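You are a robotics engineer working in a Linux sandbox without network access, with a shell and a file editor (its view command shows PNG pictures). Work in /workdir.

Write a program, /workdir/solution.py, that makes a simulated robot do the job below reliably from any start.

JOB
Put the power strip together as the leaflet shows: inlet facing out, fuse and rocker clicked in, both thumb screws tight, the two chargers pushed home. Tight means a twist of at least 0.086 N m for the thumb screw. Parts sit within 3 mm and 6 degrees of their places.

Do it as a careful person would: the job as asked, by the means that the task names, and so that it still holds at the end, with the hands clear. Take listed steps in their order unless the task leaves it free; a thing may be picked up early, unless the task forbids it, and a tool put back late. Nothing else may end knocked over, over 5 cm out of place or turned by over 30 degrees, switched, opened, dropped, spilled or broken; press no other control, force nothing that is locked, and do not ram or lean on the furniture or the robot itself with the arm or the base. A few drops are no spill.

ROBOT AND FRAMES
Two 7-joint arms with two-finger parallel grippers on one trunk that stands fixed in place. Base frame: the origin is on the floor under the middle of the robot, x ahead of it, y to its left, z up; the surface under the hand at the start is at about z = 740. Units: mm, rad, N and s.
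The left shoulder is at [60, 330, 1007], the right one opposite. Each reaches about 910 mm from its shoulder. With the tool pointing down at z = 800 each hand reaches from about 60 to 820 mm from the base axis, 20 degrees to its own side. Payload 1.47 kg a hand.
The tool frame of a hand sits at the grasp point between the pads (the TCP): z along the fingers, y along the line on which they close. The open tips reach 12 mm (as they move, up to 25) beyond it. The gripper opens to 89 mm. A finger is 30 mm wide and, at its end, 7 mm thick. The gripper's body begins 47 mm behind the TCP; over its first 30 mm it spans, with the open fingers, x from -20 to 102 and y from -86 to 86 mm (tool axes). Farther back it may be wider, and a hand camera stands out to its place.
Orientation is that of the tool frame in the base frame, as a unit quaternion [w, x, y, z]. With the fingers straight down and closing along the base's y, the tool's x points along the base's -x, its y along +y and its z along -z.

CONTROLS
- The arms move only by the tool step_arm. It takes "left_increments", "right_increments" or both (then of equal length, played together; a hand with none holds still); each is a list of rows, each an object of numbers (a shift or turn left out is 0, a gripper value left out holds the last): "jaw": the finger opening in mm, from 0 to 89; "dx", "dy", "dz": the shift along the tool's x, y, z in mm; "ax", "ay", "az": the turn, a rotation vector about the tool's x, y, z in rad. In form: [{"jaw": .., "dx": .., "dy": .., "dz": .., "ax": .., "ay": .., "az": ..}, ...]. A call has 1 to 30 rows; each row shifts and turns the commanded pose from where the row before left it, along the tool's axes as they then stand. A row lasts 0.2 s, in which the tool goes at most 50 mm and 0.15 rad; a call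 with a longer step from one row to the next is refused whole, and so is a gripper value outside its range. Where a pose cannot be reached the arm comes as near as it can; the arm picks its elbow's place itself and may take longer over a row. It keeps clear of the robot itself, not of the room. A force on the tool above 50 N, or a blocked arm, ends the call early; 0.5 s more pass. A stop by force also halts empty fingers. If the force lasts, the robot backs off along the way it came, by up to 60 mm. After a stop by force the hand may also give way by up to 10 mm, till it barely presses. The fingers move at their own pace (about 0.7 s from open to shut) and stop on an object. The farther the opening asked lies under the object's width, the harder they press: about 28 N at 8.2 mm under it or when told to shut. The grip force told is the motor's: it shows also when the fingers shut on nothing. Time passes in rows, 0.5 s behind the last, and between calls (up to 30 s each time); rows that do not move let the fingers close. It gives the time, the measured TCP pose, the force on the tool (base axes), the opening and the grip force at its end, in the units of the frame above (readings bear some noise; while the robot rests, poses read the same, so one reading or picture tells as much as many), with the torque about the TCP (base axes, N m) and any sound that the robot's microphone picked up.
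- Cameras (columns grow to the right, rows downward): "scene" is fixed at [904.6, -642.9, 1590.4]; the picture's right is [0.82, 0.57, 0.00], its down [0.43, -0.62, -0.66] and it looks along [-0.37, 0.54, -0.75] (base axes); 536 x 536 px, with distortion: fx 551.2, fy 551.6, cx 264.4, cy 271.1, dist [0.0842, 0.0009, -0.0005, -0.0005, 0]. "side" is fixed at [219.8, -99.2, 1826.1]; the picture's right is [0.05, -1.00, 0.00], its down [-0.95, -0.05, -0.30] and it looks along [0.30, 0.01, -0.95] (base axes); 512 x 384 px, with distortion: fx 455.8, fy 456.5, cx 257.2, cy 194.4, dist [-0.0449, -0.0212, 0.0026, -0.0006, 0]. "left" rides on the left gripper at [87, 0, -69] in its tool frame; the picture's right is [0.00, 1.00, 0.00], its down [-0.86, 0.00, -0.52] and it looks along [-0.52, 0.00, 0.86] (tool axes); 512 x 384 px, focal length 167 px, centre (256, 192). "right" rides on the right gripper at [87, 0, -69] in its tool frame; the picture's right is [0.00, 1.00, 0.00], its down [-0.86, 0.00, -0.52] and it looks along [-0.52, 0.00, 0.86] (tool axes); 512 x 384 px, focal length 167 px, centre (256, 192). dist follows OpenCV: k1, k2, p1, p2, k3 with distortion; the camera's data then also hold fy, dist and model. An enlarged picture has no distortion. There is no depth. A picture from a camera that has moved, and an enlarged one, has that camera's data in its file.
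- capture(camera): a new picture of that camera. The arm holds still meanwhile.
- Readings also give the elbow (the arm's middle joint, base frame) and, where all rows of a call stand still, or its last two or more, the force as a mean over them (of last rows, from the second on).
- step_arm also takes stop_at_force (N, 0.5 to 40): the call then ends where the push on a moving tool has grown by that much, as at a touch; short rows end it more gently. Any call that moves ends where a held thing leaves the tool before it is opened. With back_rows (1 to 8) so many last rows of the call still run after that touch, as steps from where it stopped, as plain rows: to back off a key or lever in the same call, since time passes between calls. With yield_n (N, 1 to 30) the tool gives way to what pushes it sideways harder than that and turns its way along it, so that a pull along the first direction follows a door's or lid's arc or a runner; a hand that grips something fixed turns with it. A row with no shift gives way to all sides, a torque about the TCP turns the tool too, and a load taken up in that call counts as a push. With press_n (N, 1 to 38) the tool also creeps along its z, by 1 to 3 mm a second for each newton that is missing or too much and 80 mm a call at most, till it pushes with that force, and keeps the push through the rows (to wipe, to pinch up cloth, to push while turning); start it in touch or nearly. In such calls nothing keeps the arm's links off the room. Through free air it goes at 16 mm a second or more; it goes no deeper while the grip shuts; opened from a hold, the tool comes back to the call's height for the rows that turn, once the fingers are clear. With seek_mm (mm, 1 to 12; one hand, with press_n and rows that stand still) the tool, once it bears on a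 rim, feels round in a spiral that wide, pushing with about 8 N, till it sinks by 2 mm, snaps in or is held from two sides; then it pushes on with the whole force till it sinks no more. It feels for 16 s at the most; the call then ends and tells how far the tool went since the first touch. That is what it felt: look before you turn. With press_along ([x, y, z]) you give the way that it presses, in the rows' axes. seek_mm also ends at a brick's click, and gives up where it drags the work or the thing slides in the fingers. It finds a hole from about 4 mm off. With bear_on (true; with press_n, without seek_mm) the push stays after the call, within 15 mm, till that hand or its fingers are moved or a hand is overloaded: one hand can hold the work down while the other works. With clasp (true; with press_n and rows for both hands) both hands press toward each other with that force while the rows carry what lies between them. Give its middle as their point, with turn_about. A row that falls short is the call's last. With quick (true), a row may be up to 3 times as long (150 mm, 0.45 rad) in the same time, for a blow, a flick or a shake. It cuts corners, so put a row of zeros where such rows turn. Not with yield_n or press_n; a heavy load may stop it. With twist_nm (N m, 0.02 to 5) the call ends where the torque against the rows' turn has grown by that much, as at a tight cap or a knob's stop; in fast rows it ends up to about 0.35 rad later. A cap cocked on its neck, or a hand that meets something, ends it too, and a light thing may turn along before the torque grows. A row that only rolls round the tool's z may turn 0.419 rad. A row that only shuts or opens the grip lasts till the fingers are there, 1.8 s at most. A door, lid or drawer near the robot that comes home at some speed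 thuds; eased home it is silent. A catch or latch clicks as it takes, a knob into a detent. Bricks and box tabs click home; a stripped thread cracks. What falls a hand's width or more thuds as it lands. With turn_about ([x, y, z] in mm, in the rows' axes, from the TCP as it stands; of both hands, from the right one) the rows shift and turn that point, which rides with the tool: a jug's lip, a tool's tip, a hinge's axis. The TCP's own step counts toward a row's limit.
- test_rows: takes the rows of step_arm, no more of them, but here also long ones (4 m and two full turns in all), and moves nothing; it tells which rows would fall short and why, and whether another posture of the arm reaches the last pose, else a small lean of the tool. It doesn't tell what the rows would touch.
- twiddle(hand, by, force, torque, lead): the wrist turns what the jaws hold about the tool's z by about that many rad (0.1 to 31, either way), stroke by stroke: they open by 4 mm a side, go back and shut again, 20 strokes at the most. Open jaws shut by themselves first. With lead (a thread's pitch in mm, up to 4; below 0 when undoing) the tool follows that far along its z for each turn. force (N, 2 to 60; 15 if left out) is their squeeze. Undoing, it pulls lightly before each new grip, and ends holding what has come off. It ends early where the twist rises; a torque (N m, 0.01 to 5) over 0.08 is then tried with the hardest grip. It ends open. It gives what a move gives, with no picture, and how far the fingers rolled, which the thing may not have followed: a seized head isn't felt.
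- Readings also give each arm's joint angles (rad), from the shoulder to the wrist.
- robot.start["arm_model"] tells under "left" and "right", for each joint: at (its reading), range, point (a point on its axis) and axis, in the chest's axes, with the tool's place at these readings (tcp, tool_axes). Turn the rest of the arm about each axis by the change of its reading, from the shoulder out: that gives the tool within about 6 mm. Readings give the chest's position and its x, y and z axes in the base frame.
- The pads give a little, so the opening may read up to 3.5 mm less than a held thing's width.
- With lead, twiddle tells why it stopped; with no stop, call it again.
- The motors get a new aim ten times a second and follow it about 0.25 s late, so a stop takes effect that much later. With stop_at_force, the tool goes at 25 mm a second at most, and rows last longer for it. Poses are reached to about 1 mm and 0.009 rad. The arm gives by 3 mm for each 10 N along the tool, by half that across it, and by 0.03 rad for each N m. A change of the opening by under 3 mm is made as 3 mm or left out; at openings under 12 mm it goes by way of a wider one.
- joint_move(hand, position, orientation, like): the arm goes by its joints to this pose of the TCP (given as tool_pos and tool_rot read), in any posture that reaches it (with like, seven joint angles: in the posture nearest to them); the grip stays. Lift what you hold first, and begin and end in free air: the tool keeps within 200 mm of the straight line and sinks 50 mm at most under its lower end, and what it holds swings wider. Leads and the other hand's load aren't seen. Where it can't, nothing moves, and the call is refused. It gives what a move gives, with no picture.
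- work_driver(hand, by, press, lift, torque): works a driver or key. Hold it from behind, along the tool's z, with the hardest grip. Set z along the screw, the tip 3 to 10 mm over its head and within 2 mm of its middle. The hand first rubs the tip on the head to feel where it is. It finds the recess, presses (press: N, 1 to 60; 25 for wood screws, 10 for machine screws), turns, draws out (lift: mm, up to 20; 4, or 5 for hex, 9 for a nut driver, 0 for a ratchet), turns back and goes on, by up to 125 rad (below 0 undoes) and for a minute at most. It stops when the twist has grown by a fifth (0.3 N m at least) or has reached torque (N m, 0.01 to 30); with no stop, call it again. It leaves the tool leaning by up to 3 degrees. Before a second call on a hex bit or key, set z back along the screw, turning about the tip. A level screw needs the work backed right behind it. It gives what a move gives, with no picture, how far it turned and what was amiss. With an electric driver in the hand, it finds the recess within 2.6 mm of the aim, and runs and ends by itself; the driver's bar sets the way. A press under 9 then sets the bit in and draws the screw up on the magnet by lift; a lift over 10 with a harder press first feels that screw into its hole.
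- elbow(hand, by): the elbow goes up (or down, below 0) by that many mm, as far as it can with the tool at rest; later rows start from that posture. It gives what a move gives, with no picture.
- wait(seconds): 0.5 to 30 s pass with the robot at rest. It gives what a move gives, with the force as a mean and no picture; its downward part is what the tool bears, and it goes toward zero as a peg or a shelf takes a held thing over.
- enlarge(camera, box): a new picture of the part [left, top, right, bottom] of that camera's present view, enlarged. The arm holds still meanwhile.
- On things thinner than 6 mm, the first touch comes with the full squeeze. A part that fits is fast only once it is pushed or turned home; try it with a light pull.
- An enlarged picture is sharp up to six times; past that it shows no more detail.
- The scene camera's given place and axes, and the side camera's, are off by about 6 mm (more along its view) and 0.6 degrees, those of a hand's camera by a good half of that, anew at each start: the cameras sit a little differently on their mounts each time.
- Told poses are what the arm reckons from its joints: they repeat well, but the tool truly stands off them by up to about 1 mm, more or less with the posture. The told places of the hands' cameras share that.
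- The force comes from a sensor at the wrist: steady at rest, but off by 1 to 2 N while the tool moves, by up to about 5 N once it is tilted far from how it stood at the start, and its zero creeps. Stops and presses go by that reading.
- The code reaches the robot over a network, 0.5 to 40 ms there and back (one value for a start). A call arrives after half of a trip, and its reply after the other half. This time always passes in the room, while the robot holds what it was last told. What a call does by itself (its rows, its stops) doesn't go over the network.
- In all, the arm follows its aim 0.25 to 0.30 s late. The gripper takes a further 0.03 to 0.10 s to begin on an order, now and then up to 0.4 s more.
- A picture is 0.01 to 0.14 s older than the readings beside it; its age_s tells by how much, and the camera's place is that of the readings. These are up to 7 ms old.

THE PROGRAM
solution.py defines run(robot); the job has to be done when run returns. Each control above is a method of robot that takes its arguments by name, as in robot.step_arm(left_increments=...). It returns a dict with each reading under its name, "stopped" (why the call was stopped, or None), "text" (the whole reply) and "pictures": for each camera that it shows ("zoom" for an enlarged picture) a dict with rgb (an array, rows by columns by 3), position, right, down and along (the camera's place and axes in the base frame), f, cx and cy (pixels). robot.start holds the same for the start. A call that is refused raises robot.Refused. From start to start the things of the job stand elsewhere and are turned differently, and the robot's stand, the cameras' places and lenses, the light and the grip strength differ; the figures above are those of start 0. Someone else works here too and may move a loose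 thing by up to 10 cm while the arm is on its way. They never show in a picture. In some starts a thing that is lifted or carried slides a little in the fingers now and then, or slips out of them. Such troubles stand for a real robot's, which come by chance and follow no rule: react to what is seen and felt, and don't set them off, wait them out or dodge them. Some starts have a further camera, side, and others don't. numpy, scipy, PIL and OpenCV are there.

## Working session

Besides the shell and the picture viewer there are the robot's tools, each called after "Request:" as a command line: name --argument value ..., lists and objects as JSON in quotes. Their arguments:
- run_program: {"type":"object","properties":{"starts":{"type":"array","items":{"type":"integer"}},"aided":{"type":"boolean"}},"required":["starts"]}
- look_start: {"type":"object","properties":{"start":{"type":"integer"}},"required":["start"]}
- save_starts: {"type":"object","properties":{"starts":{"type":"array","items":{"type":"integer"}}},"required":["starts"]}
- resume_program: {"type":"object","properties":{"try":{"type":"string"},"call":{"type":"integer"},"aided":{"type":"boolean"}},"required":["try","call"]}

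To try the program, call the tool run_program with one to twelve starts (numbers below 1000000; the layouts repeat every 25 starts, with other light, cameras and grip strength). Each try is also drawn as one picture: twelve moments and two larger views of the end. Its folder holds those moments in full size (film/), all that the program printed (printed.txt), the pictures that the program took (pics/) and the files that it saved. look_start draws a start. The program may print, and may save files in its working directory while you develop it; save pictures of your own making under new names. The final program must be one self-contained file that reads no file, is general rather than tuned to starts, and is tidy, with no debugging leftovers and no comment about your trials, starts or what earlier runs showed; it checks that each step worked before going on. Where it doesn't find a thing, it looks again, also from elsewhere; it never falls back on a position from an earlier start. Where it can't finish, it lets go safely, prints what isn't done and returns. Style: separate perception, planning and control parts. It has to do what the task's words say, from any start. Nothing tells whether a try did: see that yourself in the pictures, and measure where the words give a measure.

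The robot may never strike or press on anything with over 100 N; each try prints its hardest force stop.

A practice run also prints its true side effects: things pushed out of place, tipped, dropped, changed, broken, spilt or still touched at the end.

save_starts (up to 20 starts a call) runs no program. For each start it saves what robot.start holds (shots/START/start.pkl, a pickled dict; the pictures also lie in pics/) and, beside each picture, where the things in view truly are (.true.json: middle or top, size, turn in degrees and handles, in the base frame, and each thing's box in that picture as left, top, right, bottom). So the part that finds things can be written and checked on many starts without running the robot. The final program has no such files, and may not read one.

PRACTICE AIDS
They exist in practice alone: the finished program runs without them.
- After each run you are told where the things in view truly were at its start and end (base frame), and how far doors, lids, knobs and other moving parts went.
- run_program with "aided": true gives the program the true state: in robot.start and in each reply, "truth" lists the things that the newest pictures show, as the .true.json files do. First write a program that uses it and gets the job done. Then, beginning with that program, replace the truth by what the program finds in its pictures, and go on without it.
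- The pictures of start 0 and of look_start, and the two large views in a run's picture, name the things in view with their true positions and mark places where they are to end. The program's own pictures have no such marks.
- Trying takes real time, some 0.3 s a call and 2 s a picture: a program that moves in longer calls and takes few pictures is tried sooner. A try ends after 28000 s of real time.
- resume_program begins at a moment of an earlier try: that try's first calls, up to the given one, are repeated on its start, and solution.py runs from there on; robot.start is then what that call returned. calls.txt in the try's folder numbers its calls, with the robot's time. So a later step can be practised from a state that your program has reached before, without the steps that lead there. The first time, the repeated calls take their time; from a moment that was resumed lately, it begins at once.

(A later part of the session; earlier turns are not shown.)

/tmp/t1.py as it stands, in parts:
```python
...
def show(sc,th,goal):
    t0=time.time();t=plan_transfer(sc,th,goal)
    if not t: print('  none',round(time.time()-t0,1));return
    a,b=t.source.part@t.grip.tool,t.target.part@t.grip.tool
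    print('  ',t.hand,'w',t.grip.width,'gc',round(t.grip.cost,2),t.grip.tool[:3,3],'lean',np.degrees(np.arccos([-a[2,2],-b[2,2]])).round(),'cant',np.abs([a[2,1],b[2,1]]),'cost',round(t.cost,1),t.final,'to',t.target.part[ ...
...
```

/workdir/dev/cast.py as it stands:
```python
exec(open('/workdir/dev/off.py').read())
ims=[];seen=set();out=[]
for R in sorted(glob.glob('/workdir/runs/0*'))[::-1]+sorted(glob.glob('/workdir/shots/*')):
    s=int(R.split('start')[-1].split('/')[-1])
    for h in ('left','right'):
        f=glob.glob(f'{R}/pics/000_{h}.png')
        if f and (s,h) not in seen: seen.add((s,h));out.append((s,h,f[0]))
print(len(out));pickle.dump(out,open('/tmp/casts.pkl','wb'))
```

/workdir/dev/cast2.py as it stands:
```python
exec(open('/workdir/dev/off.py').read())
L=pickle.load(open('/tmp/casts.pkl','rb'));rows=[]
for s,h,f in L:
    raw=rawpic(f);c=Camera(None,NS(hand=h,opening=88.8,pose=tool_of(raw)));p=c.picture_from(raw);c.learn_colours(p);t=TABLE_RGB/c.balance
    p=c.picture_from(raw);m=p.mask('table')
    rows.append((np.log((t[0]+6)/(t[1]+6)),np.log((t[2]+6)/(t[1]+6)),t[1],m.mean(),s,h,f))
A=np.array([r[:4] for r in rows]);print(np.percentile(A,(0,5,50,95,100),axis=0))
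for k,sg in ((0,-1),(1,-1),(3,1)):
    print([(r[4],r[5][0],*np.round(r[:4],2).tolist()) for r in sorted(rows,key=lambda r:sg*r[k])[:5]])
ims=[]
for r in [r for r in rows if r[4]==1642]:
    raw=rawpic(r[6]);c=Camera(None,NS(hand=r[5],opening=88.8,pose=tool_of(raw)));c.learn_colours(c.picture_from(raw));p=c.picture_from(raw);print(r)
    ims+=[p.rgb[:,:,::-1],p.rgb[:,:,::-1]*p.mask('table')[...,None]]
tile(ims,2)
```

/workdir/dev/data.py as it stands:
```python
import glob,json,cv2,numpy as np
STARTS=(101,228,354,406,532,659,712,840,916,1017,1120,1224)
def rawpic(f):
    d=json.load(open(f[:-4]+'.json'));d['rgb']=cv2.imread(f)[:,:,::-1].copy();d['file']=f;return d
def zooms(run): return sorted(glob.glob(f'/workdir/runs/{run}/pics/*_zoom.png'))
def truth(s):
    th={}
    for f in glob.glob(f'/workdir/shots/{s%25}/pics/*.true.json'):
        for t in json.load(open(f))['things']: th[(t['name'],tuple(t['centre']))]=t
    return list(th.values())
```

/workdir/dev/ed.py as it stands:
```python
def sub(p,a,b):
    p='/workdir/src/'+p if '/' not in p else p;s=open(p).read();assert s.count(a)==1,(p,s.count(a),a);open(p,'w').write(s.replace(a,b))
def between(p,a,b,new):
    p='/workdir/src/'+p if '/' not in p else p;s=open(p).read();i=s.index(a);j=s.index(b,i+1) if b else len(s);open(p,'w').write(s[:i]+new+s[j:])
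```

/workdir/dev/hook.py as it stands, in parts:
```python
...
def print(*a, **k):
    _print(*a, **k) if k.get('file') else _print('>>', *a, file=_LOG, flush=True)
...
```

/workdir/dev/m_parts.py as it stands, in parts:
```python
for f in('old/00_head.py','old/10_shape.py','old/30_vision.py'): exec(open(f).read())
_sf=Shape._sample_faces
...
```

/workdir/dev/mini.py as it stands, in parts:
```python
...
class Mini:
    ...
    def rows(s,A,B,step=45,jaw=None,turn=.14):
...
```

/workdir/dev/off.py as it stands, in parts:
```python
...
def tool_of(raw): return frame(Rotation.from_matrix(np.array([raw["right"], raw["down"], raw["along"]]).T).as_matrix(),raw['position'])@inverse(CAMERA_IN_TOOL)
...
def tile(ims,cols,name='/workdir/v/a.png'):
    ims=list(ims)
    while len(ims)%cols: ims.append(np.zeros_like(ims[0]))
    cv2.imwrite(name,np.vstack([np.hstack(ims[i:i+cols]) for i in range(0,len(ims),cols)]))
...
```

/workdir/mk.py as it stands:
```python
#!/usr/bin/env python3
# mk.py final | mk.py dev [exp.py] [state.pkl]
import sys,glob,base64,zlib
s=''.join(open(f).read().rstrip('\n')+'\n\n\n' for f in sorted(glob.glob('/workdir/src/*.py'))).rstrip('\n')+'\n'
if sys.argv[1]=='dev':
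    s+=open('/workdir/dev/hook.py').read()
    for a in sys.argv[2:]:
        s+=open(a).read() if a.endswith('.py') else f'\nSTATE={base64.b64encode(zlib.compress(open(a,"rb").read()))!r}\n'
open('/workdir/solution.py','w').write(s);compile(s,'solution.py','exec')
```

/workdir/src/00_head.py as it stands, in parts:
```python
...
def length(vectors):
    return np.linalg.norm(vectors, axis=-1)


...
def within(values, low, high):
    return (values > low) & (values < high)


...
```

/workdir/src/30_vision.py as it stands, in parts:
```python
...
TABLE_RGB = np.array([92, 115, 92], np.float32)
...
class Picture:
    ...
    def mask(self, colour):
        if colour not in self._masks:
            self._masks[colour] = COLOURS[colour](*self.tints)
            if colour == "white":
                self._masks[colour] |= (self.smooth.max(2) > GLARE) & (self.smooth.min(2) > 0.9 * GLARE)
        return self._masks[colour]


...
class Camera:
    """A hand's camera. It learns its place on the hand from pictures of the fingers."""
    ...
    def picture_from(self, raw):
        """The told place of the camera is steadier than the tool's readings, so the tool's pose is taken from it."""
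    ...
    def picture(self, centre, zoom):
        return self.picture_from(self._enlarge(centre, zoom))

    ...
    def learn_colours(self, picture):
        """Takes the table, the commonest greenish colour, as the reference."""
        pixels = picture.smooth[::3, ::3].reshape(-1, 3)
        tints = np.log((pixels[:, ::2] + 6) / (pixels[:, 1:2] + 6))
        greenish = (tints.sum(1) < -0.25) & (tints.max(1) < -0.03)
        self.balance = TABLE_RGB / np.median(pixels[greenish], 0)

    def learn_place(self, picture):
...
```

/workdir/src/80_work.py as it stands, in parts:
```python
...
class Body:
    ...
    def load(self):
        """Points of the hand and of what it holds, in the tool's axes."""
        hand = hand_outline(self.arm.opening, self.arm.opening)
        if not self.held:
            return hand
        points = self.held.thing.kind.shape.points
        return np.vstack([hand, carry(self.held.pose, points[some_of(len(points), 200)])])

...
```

View /workdir/v/a.png

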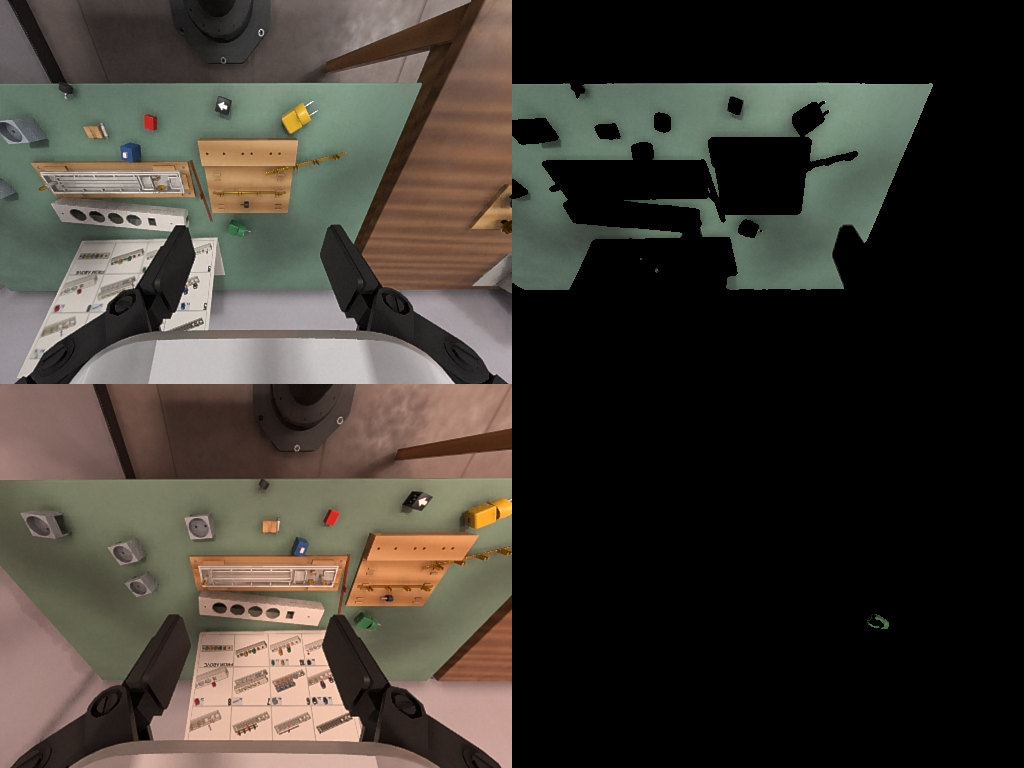

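```bash
cd /workdir && cat > /tmp/e.py <<'E'
exec(open('/workdir/dev/ed.py').read())
sub('30_vision.py','''        """Takes the table, the commonest greenish colour, as the reference."""
        pixels = picture.smooth[::3, ::3].reshape(-1, 3)
        tints = np.log((pixels[:, ::2] + 6) / (pixels[:, 1:2] + 6))
        greenish = (tints.sum(1) < -0.25) & (tints.max(1) < -0.03)
        self.balance = TABLE_RGB / np.median(pixels[greenish], 0)
''','''        """Takes the table as the reference: whatever the camera's cast, it is the greenest large thing in view."""
        pixels = picture.smooth[::3, ::3].reshape(-1, 3)
        tints = np.log((pixels[:, ::2] + 6) / (pixels[:, 1:2] + 6))
        table = tints.sum(1) < np.percentile(tints.sum(1), 10)
        for _ in range(3):
            table = length(tints - np.median(tints[table], 0)) < 0.06
        self.balance = TABLE_RGB / np.median(pixels[table], 0)
''')
E
python /tmp/e.py; python dev/cast2.py | head -8 | cut -c1-220
```

```text
[[ -0.27  -0.24  83.16   0.14]
 [ -0.2   -0.21  98.84   0.16]
 [ -0.16  -0.16 123.28   0.23]
 [ -0.11  -0.12 150.12   0.4 ]
 [ -0.    -0.06 169.2    0.47]]
[(1642, 'r', -0.0, -0.22, 112.14, 0.3), (1590, 'r', -0.02, -0.24, 137.13, 0.14), (1558, 'l', -0.04, -0.23, 89.16, 0.3), (1587, 'r', -0.08, -0.2, 115.66, 0.19), (14, 'r', -0.08, -0.2, 111.75, 0.47)]
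[(20, 'l', -0.27, -0.06, 132.46, 0.27), (15, 'l', -0.23, -0.09, 130.09, 0.14), (12, 'l', -0.19, -0.1, 112.55, 0.16), (7, 'r', -0.2, -0.1, 132.67, 0.16), (20, 'r', -0.18, -0.1, 112.32, 0.27)]
[(15, 'l', -0.23, -0.09, 130.09, 0.14), (1590, 'r', -0.02, -0.24, 137.13, 0.14), (1532, 'l', -0.18, -0.17, 125.24, 0.14), (1, 'l', -0.15, -0.17, 136.01, 0.14), (7, 'l', -0.15, -0.13, 165.72, 0.15)]
```

Request:
save_starts --starts '[2000,2001,2002,2003,2004,2005,2006,2007,2008,2009,2010,2011,2012,2013,2014,2015,2016,2017,2018,2019]'

```text
shots/2000: start.pkl, pics/000_scene.true.json, pics/000_right.true.json, pics/000_left.true.json, pics/000_side.true.json
shots/2001: start.pkl, pics/000_scene.true.json, pics/000_right.true.json, pics/000_left.true.json, pics/000_side.true.json
shots/2002: start.pkl, pics/000_scene.true.json, pics/000_right.true.json, pics/000_left.true.json, pics/000_side.true.json
shots/2003: start.pkl, pics/000_scene.true.json, pics/000_right.true.json, pics/000_left.true.json, pics/000_side.true.json
shots/2004: start.pkl, pics/000_scene.true.json, pics/000_right.true.json, pics/000_left.true.json, pics/000_side.true.json
shots/2005: start.pkl, pics/000_scene.true.json, pics/000_right.true.json, pics/000_left.true.json, pics/000_side.true.json
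shots/2006: start.pkl, pics/000_scene.true.json, pics/000_right.true.json, pics/000_left.true.json, pics/000_side.true.json
shots/2007: start.pkl, pics/000_scene.true.json, pics/000_right.true.json, pics/000_left.true.json, pics/000_side.true.json
shots/2008: start.pkl, pics/000_scene.true.json, pics/000_right.true.json, pics/000_left.true.json, pics/000_side.true.json
shots/2009: start.pkl, pics/000_scene.true.json, pics/000_right.true.json, pics/000_left.true.json, pics/000_side.true.json
shots/2010: start.pkl, pics/000_scene.true.json, pics/000_right.true.json, pics/000_left.true.json, pics/000_side.true.json
shots/2011: start.pkl, pics/000_scene.true.json, pics/000_right.true.json, pics/000_left.true.json, pics/000_side.true.json
shots/2012: start.pkl, pics/000_scene.true.json, pics/000_right.true.json, pics/000_left.true.json, pics/000_side.true.json
shots/2013: start.pkl, pics/000_scene.true.json, pics/000_right.true.json, pics/000_left.true.json, pics/000_side.true.json
shots/2014: start.pkl, pics/000_scene.true.json, pics/000_right.true.json, pics/000_left.true.json, pics/000_side.true.json
shots/2015: start.pkl, pics/000_scene.true.json, pics/000_right.true.json, pics/000_left.true.json, pics/000_side.true.json
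shots/2016: start.pkl, pics/000_scene.true.json, pics/000_right.true.json, pics/000_left.true.json, pics/000_side.true.json
shots/2017: start.pkl, pics/000_scene.true.json, pics/000_right.true.json, pics/000_left.true.json, pics/000_side.true.json
shots/2018: start.pkl, pics/000_scene.true.json, pics/000_right.true.json, pics/000_left.true.json, pics/000_side.true.json
shots/2019: start.pkl, pics/000_scene.true.json, pics/000_right.true.json, pics/000_left.true.json, pics/000_side.true.json
```

Request:
save_starts --starts '[2020,2021,2022,2023,2024,2025,2026,2027,2028,2029,2030,2031,2032,2033,2034,2035,2036,2037,2038,2039]'

```text
shots/2020: start.pkl, pics/000_scene.true.json, pics/000_right.true.json, pics/000_left.true.json, pics/000_side.true.json
shots/2021: start.pkl, pics/000_scene.true.json, pics/000_right.true.json, pics/000_left.true.json, pics/000_side.true.json
shots/2022: start.pkl, pics/000_scene.true.json, pics/000_right.true.json, pics/000_left.true.json, pics/000_side.true.json
shots/2023: start.pkl, pics/000_scene.true.json, pics/000_right.true.json, pics/000_left.true.json, pics/000_side.true.json
shots/2024: start.pkl, pics/000_scene.true.json, pics/000_right.true.json, pics/000_left.true.json, pics/000_side.true.json
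shots/2025: start.pkl, pics/000_scene.true.json, pics/000_right.true.json, pics/000_left.true.json, pics/000_side.true.json
shots/2026: start.pkl, pics/000_scene.true.json, pics/000_right.true.json, pics/000_left.true.json, pics/000_side.true.json
shots/2027: start.pkl, pics/000_scene.true.json, pics/000_right.true.json, pics/000_left.true.json, pics/000_side.true.json
shots/2028: start.pkl, pics/000_scene.true.json, pics/000_right.true.json, pics/000_left.true.json, pics/000_side.true.json
shots/2029: start.pkl, pics/000_scene.true.json, pics/000_right.true.json, pics/000_left.true.json, pics/000_side.true.json
shots/2030: start.pkl, pics/000_scene.true.json, pics/000_right.true.json, pics/000_left.true.json, pics/000_side.true.json
shots/2031: start.pkl, pics/000_scene.true.json, pics/000_right.true.json, pics/000_left.true.json, pics/000_side.true.json
shots/2032: start.pkl, pics/000_scene.true.json, pics/000_right.true.json, pics/000_left.true.json, pics/000_side.true.json
shots/2033: start.pkl, pics/000_scene.true.json, pics/000_right.true.json, pics/000_left.true.json, pics/000_side.true.json
shots/2034: start.pkl, pics/000_scene.true.json, pics/000_right.true.json, pics/000_left.true.json, pics/000_side.true.json
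shots/2035: start.pkl, pics/000_scene.true.json, pics/000_right.true.json, pics/000_left.true.json, pics/000_side.true.json
shots/2036: start.pkl, pics/000_scene.true.json, pics/000_right.true.json, pics/000_left.true.json, pics/000_side.true.json
shots/2037: start.pkl, pics/000_scene.true.json, pics/000_right.true.json, pics/000_left.true.json, pics/000_side.true.json
shots/2038: start.pkl, pics/000_scene.true.json, pics/000_right.true.json, pics/000_left.true.json, pics/000_side.true.json
shots/2039: start.pkl, pics/000_scene.true.json, pics/000_right.true.json, pics/000_left.true.json, pics/000_side.true.json
```

Request:
save_starts --starts '[2040,2041,2042,2043,2044,2045,2046,2047,2048,2049,2050,2051,2052,2053,2054,2055,2056,2057,2058,2059]'

```text
shots/2040: start.pkl, pics/000_scene.true.json, pics/000_right.true.json, pics/000_left.true.json, pics/000_side.true.json
shots/2041: start.pkl, pics/000_scene.true.json, pics/000_right.true.json, pics/000_left.true.json, pics/000_side.true.json
shots/2042: start.pkl, pics/000_scene.true.json, pics/000_right.true.json, pics/000_left.true.json, pics/000_side.true.json
shots/2043: start.pkl, pics/000_scene.true.json, pics/000_right.true.json, pics/000_left.true.json, pics/000_side.true.json
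shots/2044: start.pkl, pics/000_scene.true.json, pics/000_right.true.json, pics/000_left.true.json, pics/000_side.true.json
shots/2045: start.pkl, pics/000_scene.true.json, pics/000_right.true.json, pics/000_left.true.json, pics/000_side.true.json
shots/2046: start.pkl, pics/000_scene.true.json, pics/000_right.true.json, pics/000_left.true.json, pics/000_side.true.json
shots/2047: start.pkl, pics/000_scene.true.json, pics/000_right.true.json, pics/000_left.true.json, pics/000_side.true.json
shots/2048: start.pkl, pics/000_scene.true.json, pics/000_right.true.json, pics/000_left.true.json, pics/000_side.true.json
shots/2049: start.pkl, pics/000_scene.true.json, pics/000_right.true.json, pics/000_left.true.json, pics/000_side.true.json
shots/2050: start.pkl, pics/000_scene.true.json, pics/000_right.true.json, pics/000_left.true.json, pics/000_side.true.json
shots/2051: start.pkl, pics/000_scene.true.json, pics/000_right.true.json, pics/000_left.true.json, pics/000_side.true.json
shots/2052: start.pkl, pics/000_scene.true.json, pics/000_right.true.json, pics/000_left.true.json, pics/000_side.true.json
shots/2053: start.pkl, pics/000_scene.true.json, pics/000_right.true.json, pics/000_left.true.json, pics/000_side.true.json
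shots/2054: start.pkl, pics/000_scene.true.json, pics/000_right.true.json, pics/000_left.true.json, pics/000_side.true.json
shots/2055: start.pkl, pics/000_scene.true.json, pics/000_right.true.json, pics/000_left.true.json, pics/000_side.true.json
shots/2056: start.pkl, pics/000_scene.true.json, pics/000_right.true.json, pics/000_left.true.json, pics/000_side.true.json
shots/2057: start.pkl, pics/000_scene.true.json, pics/000_right.true.json, pics/000_left.true.json, pics/000_side.true.json
shots/2058: start.pkl, pics/000_scene.true.json, pics/000_right.true.json, pics/000_left.true.json, pics/000_side.true.json
shots/2059: start.pkl, pics/000_scene.true.json, pics/000_right.true.json, pics/000_left.true.json, pics/000_side.true.json
```

Request:
save_starts --starts '[2060,2061,2062,2063,2064,2065,2066,2067,2068,2069,2070,2071,2072,2073,2074,2075,2076,2077,2078,2079]'

```text
shots/2060: start.pkl, pics/000_scene.true.json, pics/000_right.true.json, pics/000_left.true.json, pics/000_side.true.json
shots/2061: start.pkl, pics/000_scene.true.json, pics/000_right.true.json, pics/000_left.true.json, pics/000_side.true.json
shots/2062: start.pkl, pics/000_scene.true.json, pics/000_right.true.json, pics/000_left.true.json, pics/000_side.true.json
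shots/2063: start.pkl, pics/000_scene.true.json, pics/000_right.true.json, pics/000_left.true.json, pics/000_side.true.json
shots/2064: start.pkl, pics/000_scene.true.json, pics/000_right.true.json, pics/000_left.true.json, pics/000_side.true.json
shots/2065: start.pkl, pics/000_scene.true.json, pics/000_right.true.json, pics/000_left.true.json, pics/000_side.true.json
shots/2066: start.pkl, pics/000_scene.true.json, pics/000_right.true.json, pics/000_left.true.json, pics/000_side.true.json
shots/2067: start.pkl, pics/000_scene.true.json, pics/000_right.true.json, pics/000_left.true.json, pics/000_side.true.json
shots/2068: start.pkl, pics/000_scene.true.json, pics/000_right.true.json, pics/000_left.true.json, pics/000_side.true.json
shots/2069: start.pkl, pics/000_scene.true.json, pics/000_right.true.json, pics/000_left.true.json, pics/000_side.true.json
shots/2070: start.pkl, pics/000_scene.true.json, pics/000_right.true.json, pics/000_left.true.json, pics/000_side.true.json
shots/2071: start.pkl, pics/000_scene.true.json, pics/000_right.true.json, pics/000_left.true.json, pics/000_side.true.json
shots/2072: start.pkl, pics/000_scene.true.json, pics/000_right.true.json, pics/000_left.true.json, pics/000_side.true.json
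shots/2073: start.pkl, pics/000_scene.true.json, pics/000_right.true.json, pics/000_left.true.json, pics/000_side.true.json
shots/2074: start.pkl, pics/000_scene.true.json, pics/000_right.true.json, pics/000_left.true.json, pics/000_side.true.json
shots/2075: start.pkl, pics/000_scene.true.json, pics/000_right.true.json, pics/000_left.true.json, pics/000_side.true.json
shots/2076: start.pkl, pics/000_scene.true.json, pics/000_right.true.json, pics/000_left.true.json, pics/000_side.true.json
shots/2077: start.pkl, pics/000_scene.true.json, pics/000_right.true.json, pics/000_left.true.json, pics/000_side.true.json
shots/2078: start.pkl, pics/000_scene.true.json, pics/000_right.true.json, pics/000_left.true.json, pics/000_side.true.json
shots/2079: start.pkl, pics/000_scene.true.json, pics/000_right.true.json, pics/000_left.true.json, pics/000_side.true.json
```

Request:
save_starts --starts '[2080,2081,2082,2083,2084,2085,2086,2087,2088,2089,2090,2091,2092,2093,2094,2095,2096,2097,2098,2099]'

```text
shots/2080: start.pkl, pics/000_scene.true.json, pics/000_right.true.json, pics/000_left.true.json, pics/000_side.true.json
shots/2081: start.pkl, pics/000_scene.true.json, pics/000_right.true.json, pics/000_left.true.json, pics/000_side.true.json
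shots/2082: start.pkl, pics/000_scene.true.json, pics/000_right.true.json, pics/000_left.true.json, pics/000_side.true.json
shots/2083: start.pkl, pics/000_scene.true.json, pics/000_right.true.json, pics/000_left.true.json, pics/000_side.true.json
shots/2084: start.pkl, pics/000_scene.true.json, pics/000_right.true.json, pics/000_left.true.json, pics/000_side.true.json
shots/2085: start.pkl, pics/000_scene.true.json, pics/000_right.true.json, pics/000_left.true.json, pics/000_side.true.json
shots/2086: start.pkl, pics/000_scene.true.json, pics/000_right.true.json, pics/000_left.true.json, pics/000_side.true.json
shots/2087: start.pkl, pics/000_scene.true.json, pics/000_right.true.json, pics/000_left.true.json, pics/000_side.true.json
shots/2088: start.pkl, pics/000_scene.true.json, pics/000_right.true.json, pics/000_left.true.json, pics/000_side.true.json
shots/2089: start.pkl, pics/000_scene.true.json, pics/000_right.true.json, pics/000_left.true.json, pics/000_side.true.json
shots/2090: start.pkl, pics/000_scene.true.json, pics/000_right.true.json, pics/000_left.true.json, pics/000_side.true.json
shots/2091: start.pkl, pics/000_scene.true.json, pics/000_right.true.json, pics/000_left.true.json, pics/000_side.true.json
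shots/2092: start.pkl, pics/000_scene.true.json, pics/000_right.true.json, pics/000_left.true.json, pics/000_side.true.json
shots/2093: start.pkl, pics/000_scene.true.json, pics/000_right.true.json, pics/000_left.true.json, pics/000_side.true.json
shots/2094: start.pkl, pics/000_scene.true.json, pics/000_right.true.json, pics/000_left.true.json, pics/000_side.true.json
shots/2095: start.pkl, pics/000_scene.true.json, pics/000_right.true.json, pics/000_left.true.json, pics/000_side.true.json
shots/2096: start.pkl, pics/000_scene.true.json, pics/000_right.true.json, pics/000_left.true.json, pics/000_side.true.json
shots/2097: start.pkl, pics/000_scene.true.json, pics/000_right.true.json, pics/000_left.true.json, pics/000_side.true.json
shots/2098: start.pkl, pics/000_scene.true.json, pics/000_right.true.json, pics/000_left.true.json, pics/000_side.true.json
shots/2099: start.pkl, pics/000_scene.true.json, pics/000_right.true.json, pics/000_left.true.json, pics/000_side.true.json
```

Request:
save_starts --starts '[2100,2101,2102,2103,2104,2105,2106,2107,2108,2109,2110,2111,2112,2113,2114,2115,2116,2117,2118,2119]'

```text
shots/2100: start.pkl, pics/000_scene.true.json, pics/000_right.true.json, pics/000_left.true.json, pics/000_side.true.json
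shots/2101: start.pkl, pics/000_scene.true.json, pics/000_right.true.json, pics/000_left.true.json, pics/000_side.true.json
shots/2102: start.pkl, pics/000_scene.true.json, pics/000_right.true.json, pics/000_left.true.json, pics/000_side.true.json
shots/2103: start.pkl, pics/000_scene.true.json, pics/000_right.true.json, pics/000_left.true.json, pics/000_side.true.json
shots/2104: start.pkl, pics/000_scene.true.json, pics/000_right.true.json, pics/000_left.true.json, pics/000_side.true.json
shots/2105: start.pkl, pics/000_scene.true.json, pics/000_right.true.json, pics/000_left.true.json, pics/000_side.true.json
shots/2106: start.pkl, pics/000_scene.true.json, pics/000_right.true.json, pics/000_left.true.json, pics/000_side.true.json
shots/2107: start.pkl, pics/000_scene.true.json, pics/000_right.true.json, pics/000_left.true.json, pics/000_side.true.json
shots/2108: start.pkl, pics/000_scene.true.json, pics/000_right.true.json, pics/000_left.true.json, pics/000_side.true.json
shots/2109: start.pkl, pics/000_scene.true.json, pics/000_right.true.json, pics/000_left.true.json, pics/000_side.true.json
shots/2110: start.pkl, pics/000_scene.true.json, pics/000_right.true.json, pics/000_left.true.json, pics/000_side.true.json
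shots/2111: start.pkl, pics/000_scene.true.json, pics/000_right.true.json, pics/000_left.true.json, pics/000_side.true.json
shots/2112: start.pkl, pics/000_scene.true.json, pics/000_right.true.json, pics/000_left.true.json, pics/000_side.true.json
shots/2113: start.pkl, pics/000_scene.true.json, pics/000_right.true.json, pics/000_left.true.json, pics/000_side.true.json
shots/2114: start.pkl, pics/000_scene.true.json, pics/000_right.true.json, pics/000_left.true.json, pics/000_side.true.json
shots/2115: start.pkl, pics/000_scene.true.json, pics/000_right.true.json, pics/000_left.true.json, pics/000_side.true.json
shots/2116: start.pkl, pics/000_scene.true.json, pics/000_right.true.json, pics/000_left.true.json, pics/000_side.true.json
shots/2117: start.pkl, pics/000_scene.true.json, pics/000_right.true.json, pics/000_left.true.json, pics/000_side.true.json
shots/2118: start.pkl, pics/000_scene.true.json, pics/000_right.true.json, pics/000_left.true.json, pics/000_side.true.json
shots/2119: start.pkl, pics/000_scene.true.json, pics/000_right.true.json, pics/000_left.true.json, pics/000_side.true.json
```

Request:
save_starts --starts '[2120,2121,2122,2123,2124,2125,2126,2127,2128,2129,2130,2131,2132,2133,2134,2135,2136,2137,2138,2139]'

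```text
shots/2120: start.pkl, pics/000_scene.true.json, pics/000_right.true.json, pics/000_left.true.json, pics/000_side.true.json
shots/2121: start.pkl, pics/000_scene.true.json, pics/000_right.true.json, pics/000_left.true.json, pics/000_side.true.json
shots/2122: start.pkl, pics/000_scene.true.json, pics/000_right.true.json, pics/000_left.true.json, pics/000_side.true.json
shots/2123: start.pkl, pics/000_scene.true.json, pics/000_right.true.json, pics/000_left.true.json, pics/000_side.true.json
shots/2124: start.pkl, pics/000_scene.true.json, pics/000_right.true.json, pics/000_left.true.json, pics/000_side.true.json
shots/2125: start.pkl, pics/000_scene.true.json, pics/000_right.true.json, pics/000_left.true.json, pics/000_side.true.json
shots/2126: start.pkl, pics/000_scene.true.json, pics/000_right.true.json, pics/000_left.true.json, pics/000_side.true.json
shots/2127: start.pkl, pics/000_scene.true.json, pics/000_right.true.json, pics/000_left.true.json, pics/000_side.true.json
shots/2128: start.pkl, pics/000_scene.true.json, pics/000_right.true.json, pics/000_left.true.json, pics/000_side.true.json
shots/2129: start.pkl, pics/000_scene.true.json, pics/000_right.true.json, pics/000_left.true.json, pics/000_side.true.json
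shots/2130: start.pkl, pics/000_scene.true.json, pics/000_right.true.json, pics/000_left.true.json, pics/000_side.true.json
shots/2131: start.pkl, pics/000_scene.true.json, pics/000_right.true.json, pics/000_left.true.json, pics/000_side.true.json
shots/2132: start.pkl, pics/000_scene.true.json, pics/000_right.true.json, pics/000_left.true.json, pics/000_side.true.json
shots/2133: start.pkl, pics/000_scene.true.json, pics/000_right.true.json, pics/000_left.true.json, pics/000_side.true.json
shots/2134: start.pkl, pics/000_scene.true.json, pics/000_right.true.json, pics/000_left.true.json, pics/000_side.true.json
shots/2135: start.pkl, pics/000_scene.true.json, pics/000_right.true.json, pics/000_left.true.json, pics/000_side.true.json
shots/2136: start.pkl, pics/000_scene.true.json, pics/000_right.true.json, pics/000_left.true.json, pics/000_side.true.json
shots/2137: start.pkl, pics/000_scene.true.json, pics/000_right.true.json, pics/000_left.true.json, pics/000_side.true.json
shots/2138: start.pkl, pics/000_scene.true.json, pics/000_right.true.json, pics/000_left.true.json, pics/000_side.true.json
shots/2139: start.pkl, pics/000_scene.true.json, pics/000_right.true.json, pics/000_left.true.json, pics/000_side.true.json
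```

Request:
save_starts --starts '[2140,2141,2142,2143,2144,2145,2146,2147,2148,2149,2150,2151,2152,2153,2154,2155,2156,2157,2158,2159]'

```text
shots/2140: start.pkl, pics/000_scene.true.json, pics/000_right.true.json, pics/000_left.true.json, pics/000_side.true.json
shots/2141: start.pkl, pics/000_scene.true.json, pics/000_right.true.json, pics/000_left.true.json, pics/000_side.true.json
shots/2142: start.pkl, pics/000_scene.true.json, pics/000_right.true.json, pics/000_left.true.json, pics/000_side.true.json
shots/2143: start.pkl, pics/000_scene.true.json, pics/000_right.true.json, pics/000_left.true.json, pics/000_side.true.json
shots/2144: start.pkl, pics/000_scene.true.json, pics/000_right.true.json, pics/000_left.true.json, pics/000_side.true.json
shots/2145: start.pkl, pics/000_scene.true.json, pics/000_right.true.json, pics/000_left.true.json, pics/000_side.true.json
shots/2146: start.pkl, pics/000_scene.true.json, pics/000_right.true.json, pics/000_left.true.json, pics/000_side.true.json
shots/2147: start.pkl, pics/000_scene.true.json, pics/000_right.true.json, pics/000_left.true.json, pics/000_side.true.json
shots/2148: start.pkl, pics/000_scene.true.json, pics/000_right.true.json, pics/000_left.true.json, pics/000_side.true.json
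shots/2149: start.pkl, pics/000_scene.true.json, pics/000_right.true.json, pics/000_left.true.json, pics/000_side.true.json
shots/2150: start.pkl, pics/000_scene.true.json, pics/000_right.true.json, pics/000_left.true.json, pics/000_side.true.json
shots/2151: start.pkl, pics/000_scene.true.json, pics/000_right.true.json, pics/000_left.true.json, pics/000_side.true.json
shots/2152: start.pkl, pics/000_scene.true.json, pics/000_right.true.json, pics/000_left.true.json, pics/000_side.true.json
shots/2153: start.pkl, pics/000_scene.true.json, pics/000_right.true.json, pics/000_left.true.json, pics/000_side.true.json
shots/2154: start.pkl, pics/000_scene.true.json, pics/000_right.true.json, pics/000_left.true.json, pics/000_side.true.json
shots/2155: start.pkl, pics/000_scene.true.json, pics/000_right.true.json, pics/000_left.true.json, pics/000_side.true.json
shots/2156: start.pkl, pics/000_scene.true.json, pics/000_right.true.json, pics/000_left.true.json, pics/000_side.true.json
shots/2157: start.pkl, pics/000_scene.true.json, pics/000_right.true.json, pics/000_left.true.json, pics/000_side.true.json
shots/2158: start.pkl, pics/000_scene.true.json, pics/000_right.true.json, pics/000_left.true.json, pics/000_side.true.json
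shots/2159: start.pkl, pics/000_scene.true.json, pics/000_right.true.json, pics/000_left.true.json, pics/000_side.true.json
```

```bash
cd /workdir && cat > dev/cast2.py <<'E'
exec(open('/workdir/dev/off.py').read())
L=pickle.load(open('/tmp/casts.pkl','rb'));rows=[];names='warm green level table whitelvl w_sum w_dif clip grain sharp'.split()
for s,h,f in L:
    raw=rawpic(f);c=Camera(None,NS(hand=h,opening=88.8,pose=tool_of(raw)));c.learn_colours(c.picture_from(raw));t=np.log(TABLE_RGB/c.balance+6)
    p=c.picture_from(raw);m=p.mask('table');r,b,l=p.tints;w=(l>.25)&within(r+b,-.35,.15)&within(r-b,-.05,.35)&(p.smooth.max(2)<245);g=p.rgb.astype('f').mean(2)
    me=cv2.erode(np.uint8(m),np.ones((7,7)))>0;G=lambda s:cv2.GaussianBlur(g,(0,0),s);gr=lambda a:np.percentile(np.hypot(*np.gradient(a)),99)
    rows.append((t[0]-t[2],t[0]+t[2]-2*t[1],np.exp(t[1]),m.mean(),np.median(l[w]),np.median((r+b)[w]),np.median((r-b)[w]),100*(p.smooth.max(2)>248).mean(),(g-G(1.5))[me].std(),gr(g)/gr(G(1.5)),s,h,f))
A=np.array([r[:10] for r in rows],float);pickle.dump(rows,open('/tmp/rows.pkl','wb'))
for k,n in enumerate(names):
    o=A[:,k].argsort();show=lambda I:' '.join(f'{rows[i][10]}{rows[i][11][0]}:{A[i,k]:.2f}' for i in I)
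    print(n,np.percentile(A[:,k],(5,50,95)),'LOW',show(o[:5]),'HIGH',show(o[::-1][:5]))
E
python dev/cast.py; python dev/cast2.py
```

```text
470
warm [-0.08  0.01  0.09] LOW 2120r:-0.23 20l:-0.21 2107l:-0.18 2016l:-0.15 15l:-0.14 HIGH 1590r:0.22 1642r:0.21 1558l:0.19 2116r:0.13 2087r:0.13
green [-0.36 -0.32 -0.28] LOW 2063l:-0.40 2120r:-0.39 2116l:-0.39 2040l:-0.39 2007l:-0.38 HIGH 1642r:-0.22 2082l:-0.23 2011r:-0.23 2048r:-0.24 2028l:-0.26
level [106.87 128.19 153.5 ] LOW 2116r:88.37 1603l:89.16 2088r:89.58 1603r:93.69 1558l:95.16 HIGH 2090r:193.18 2021l:175.98 1550r:175.20 7l:171.72 1594r:170.44
table [0.16 0.23 0.4 ] LOW 2157l:0.08 2125l:0.10 15l:0.14 1590r:0.14 1532l:0.14 HIGH 1558r:0.47 2068r:0.47 2056r:0.47 14r:0.47 2128r:0.46
whitelvl [0.33 0.39 0.43] LOW 2090r:0.25 1550r:0.26 2021l:0.27 7l:0.28 2068l:0.29 HIGH 2010r:0.48 2003r:0.45 1648l:0.45 12l:0.45 2103r:0.45
w_sum [-0.12 -0.09 -0.08] LOW 2082l:-0.14 2153r:-0.13 2132l:-0.13 1642r:-0.13 1644l:-0.13 HIGH 2094l:-0.06 1588l:-0.06 1638r:-0.06 2140r:-0.06 2030l:-0.06
w_dif [0.05 0.06 0.11] LOW 2090r:-0.00 2159l:0.04 2087r:0.04 9l:0.04 2023l:0.05 HIGH 2024r:0.12 2103r:0.12 2099r:0.12 2157l:0.12 1595r:0.12
clip [0.   0.   1.47] LOW 2036r:0.00 2089l:0.00 2089r:0.00 2090l:0.00 2091l:0.00 HIGH 2090r:12.70 2068l:8.19 1550r:7.51 1590r:6.82 2159r:4.81
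grain [0.88 1.44 2.54] LOW 1603r:0.64 2043r:0.66 1595r:0.71 2133r:0.73 2043l:0.76 HIGH 2090r:4.79 2032r:3.61 2132l:3.53 2026r:3.48 1590r:3.41
sharp [1.65 2.08 2.66] LOW 2154l:1.57 2063l:1.58 9l:1.58 1641r:1.58 2152l:1.58 HIGH 2068r:2.99 2153l:2.97 2041l:2.96 2114r:2.96 24r:2.90
```

```bash
cd /workdir && cat > dev/cast3.py <<'E'
exec(open('/workdir/dev/off.py').read())
rows={f'{r[10]}{r[11][0]}':r for r in pickle.load(open('/tmp/rows.pkl','rb'))};ims=[]
col=dict(table=(60,90,60),wood=(90,150,190),white=(255,255,255),black=(40,40,40),grey=(170,130,130),copper=(40,90,220),yellow=(0,230,230),red=(0,0,255),blue=(255,60,0),green=(0,255,0))
for k in sys.argv[1:]:
    r=rows[k];raw=rawpic(r[12]);c=Camera(None,NS(hand=r[11],opening=88.8,pose=tool_of(raw)));c.learn_colours(c.picture_from(raw));p=c.picture_from(raw)
    m=np.zeros_like(p.rgb);m[:]=(128,0,128)
    for n,v in col.items(): m[p.mask(n)]=v
    a=p.rgb[:,:,::-1].copy();cv2.putText(a,k,(3,16),0,.55,(0,255,255),1);ims.append(np.vstack([a[:300],m[:300]]))
tile(ims,3)
E
python dev/cast3.py 2157l 2125l 2090r 2120r 1642r 2082l
```

```text
(no output)
```

View /workdir/v/a.png

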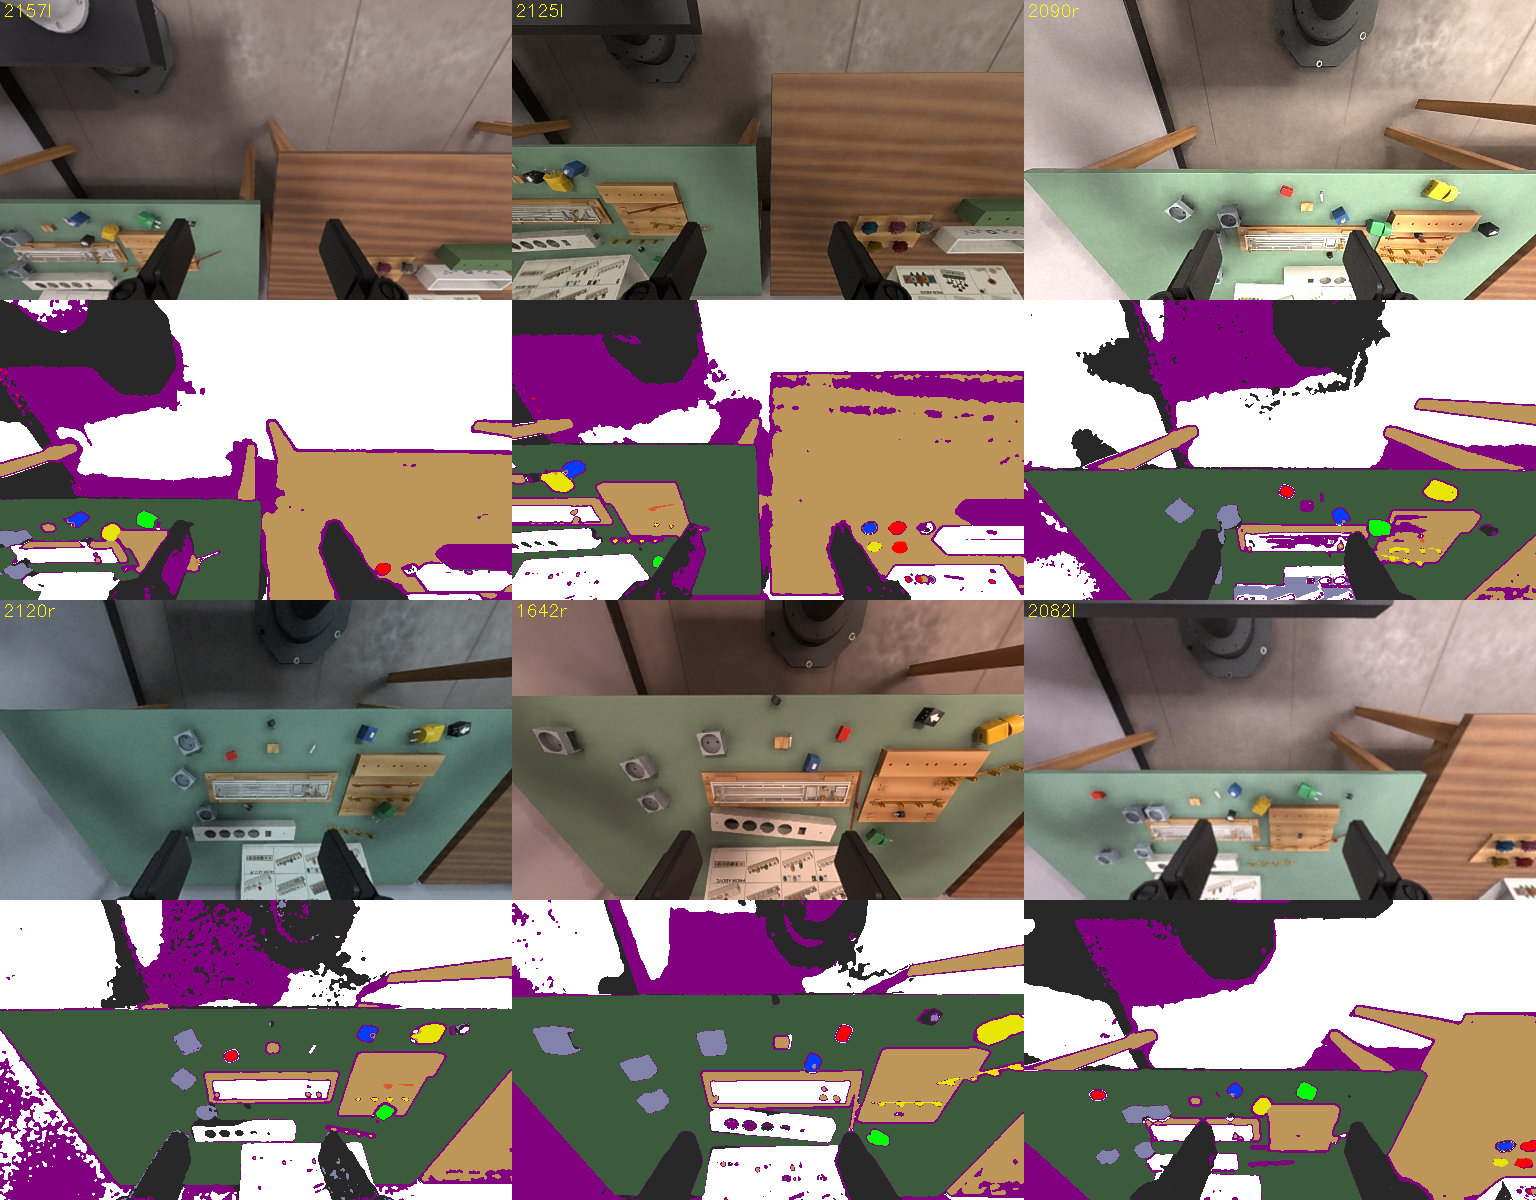

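```bash
cd /workdir && sed -i 's/np.percentile(tints.sum(1), 10)/np.percentile(tints.sum(1), 4)/' src/30_vision.py && python dev/cast2.py | head -4 | cut -c1-170 && ./mk.py dev
```

```text
warm [-0.08  0.01  0.09] LOW 2120r:-0.23 20l:-0.21 2107l:-0.18 2016l:-0.15 15l:-0.14 HIGH 1590r:0.22 1642r:0.21 1558l:0.19 2116r:0.13 2087r:0.13
green [-0.36 -0.32 -0.28] LOW 2063l:-0.40 2120r:-0.39 2116l:-0.39 2040l:-0.39 2007l:-0.38 HIGH 1642r:-0.22 2082l:-0.23 2011r:-0.23 2048r:-0.24 2028l:-0.26
level [106.87 128.19 153.5 ] LOW 2116r:88.37 1603l:89.16 2088r:89.58 1603r:93.69 1558l:95.16 HIGH 2090r:193.18 2021l:175.98 1550r:175.20 7l:171.72 1594r:170.44
table [0.16 0.23 0.4 ] LOW 2157l:0.08 2125l:0.10 15l:0.14 1590r:0.14 1532l:0.14 HIGH 1558r:0.47 2068r:0.47 2056r:0.47 14r:0.47 2128r:0.46
```

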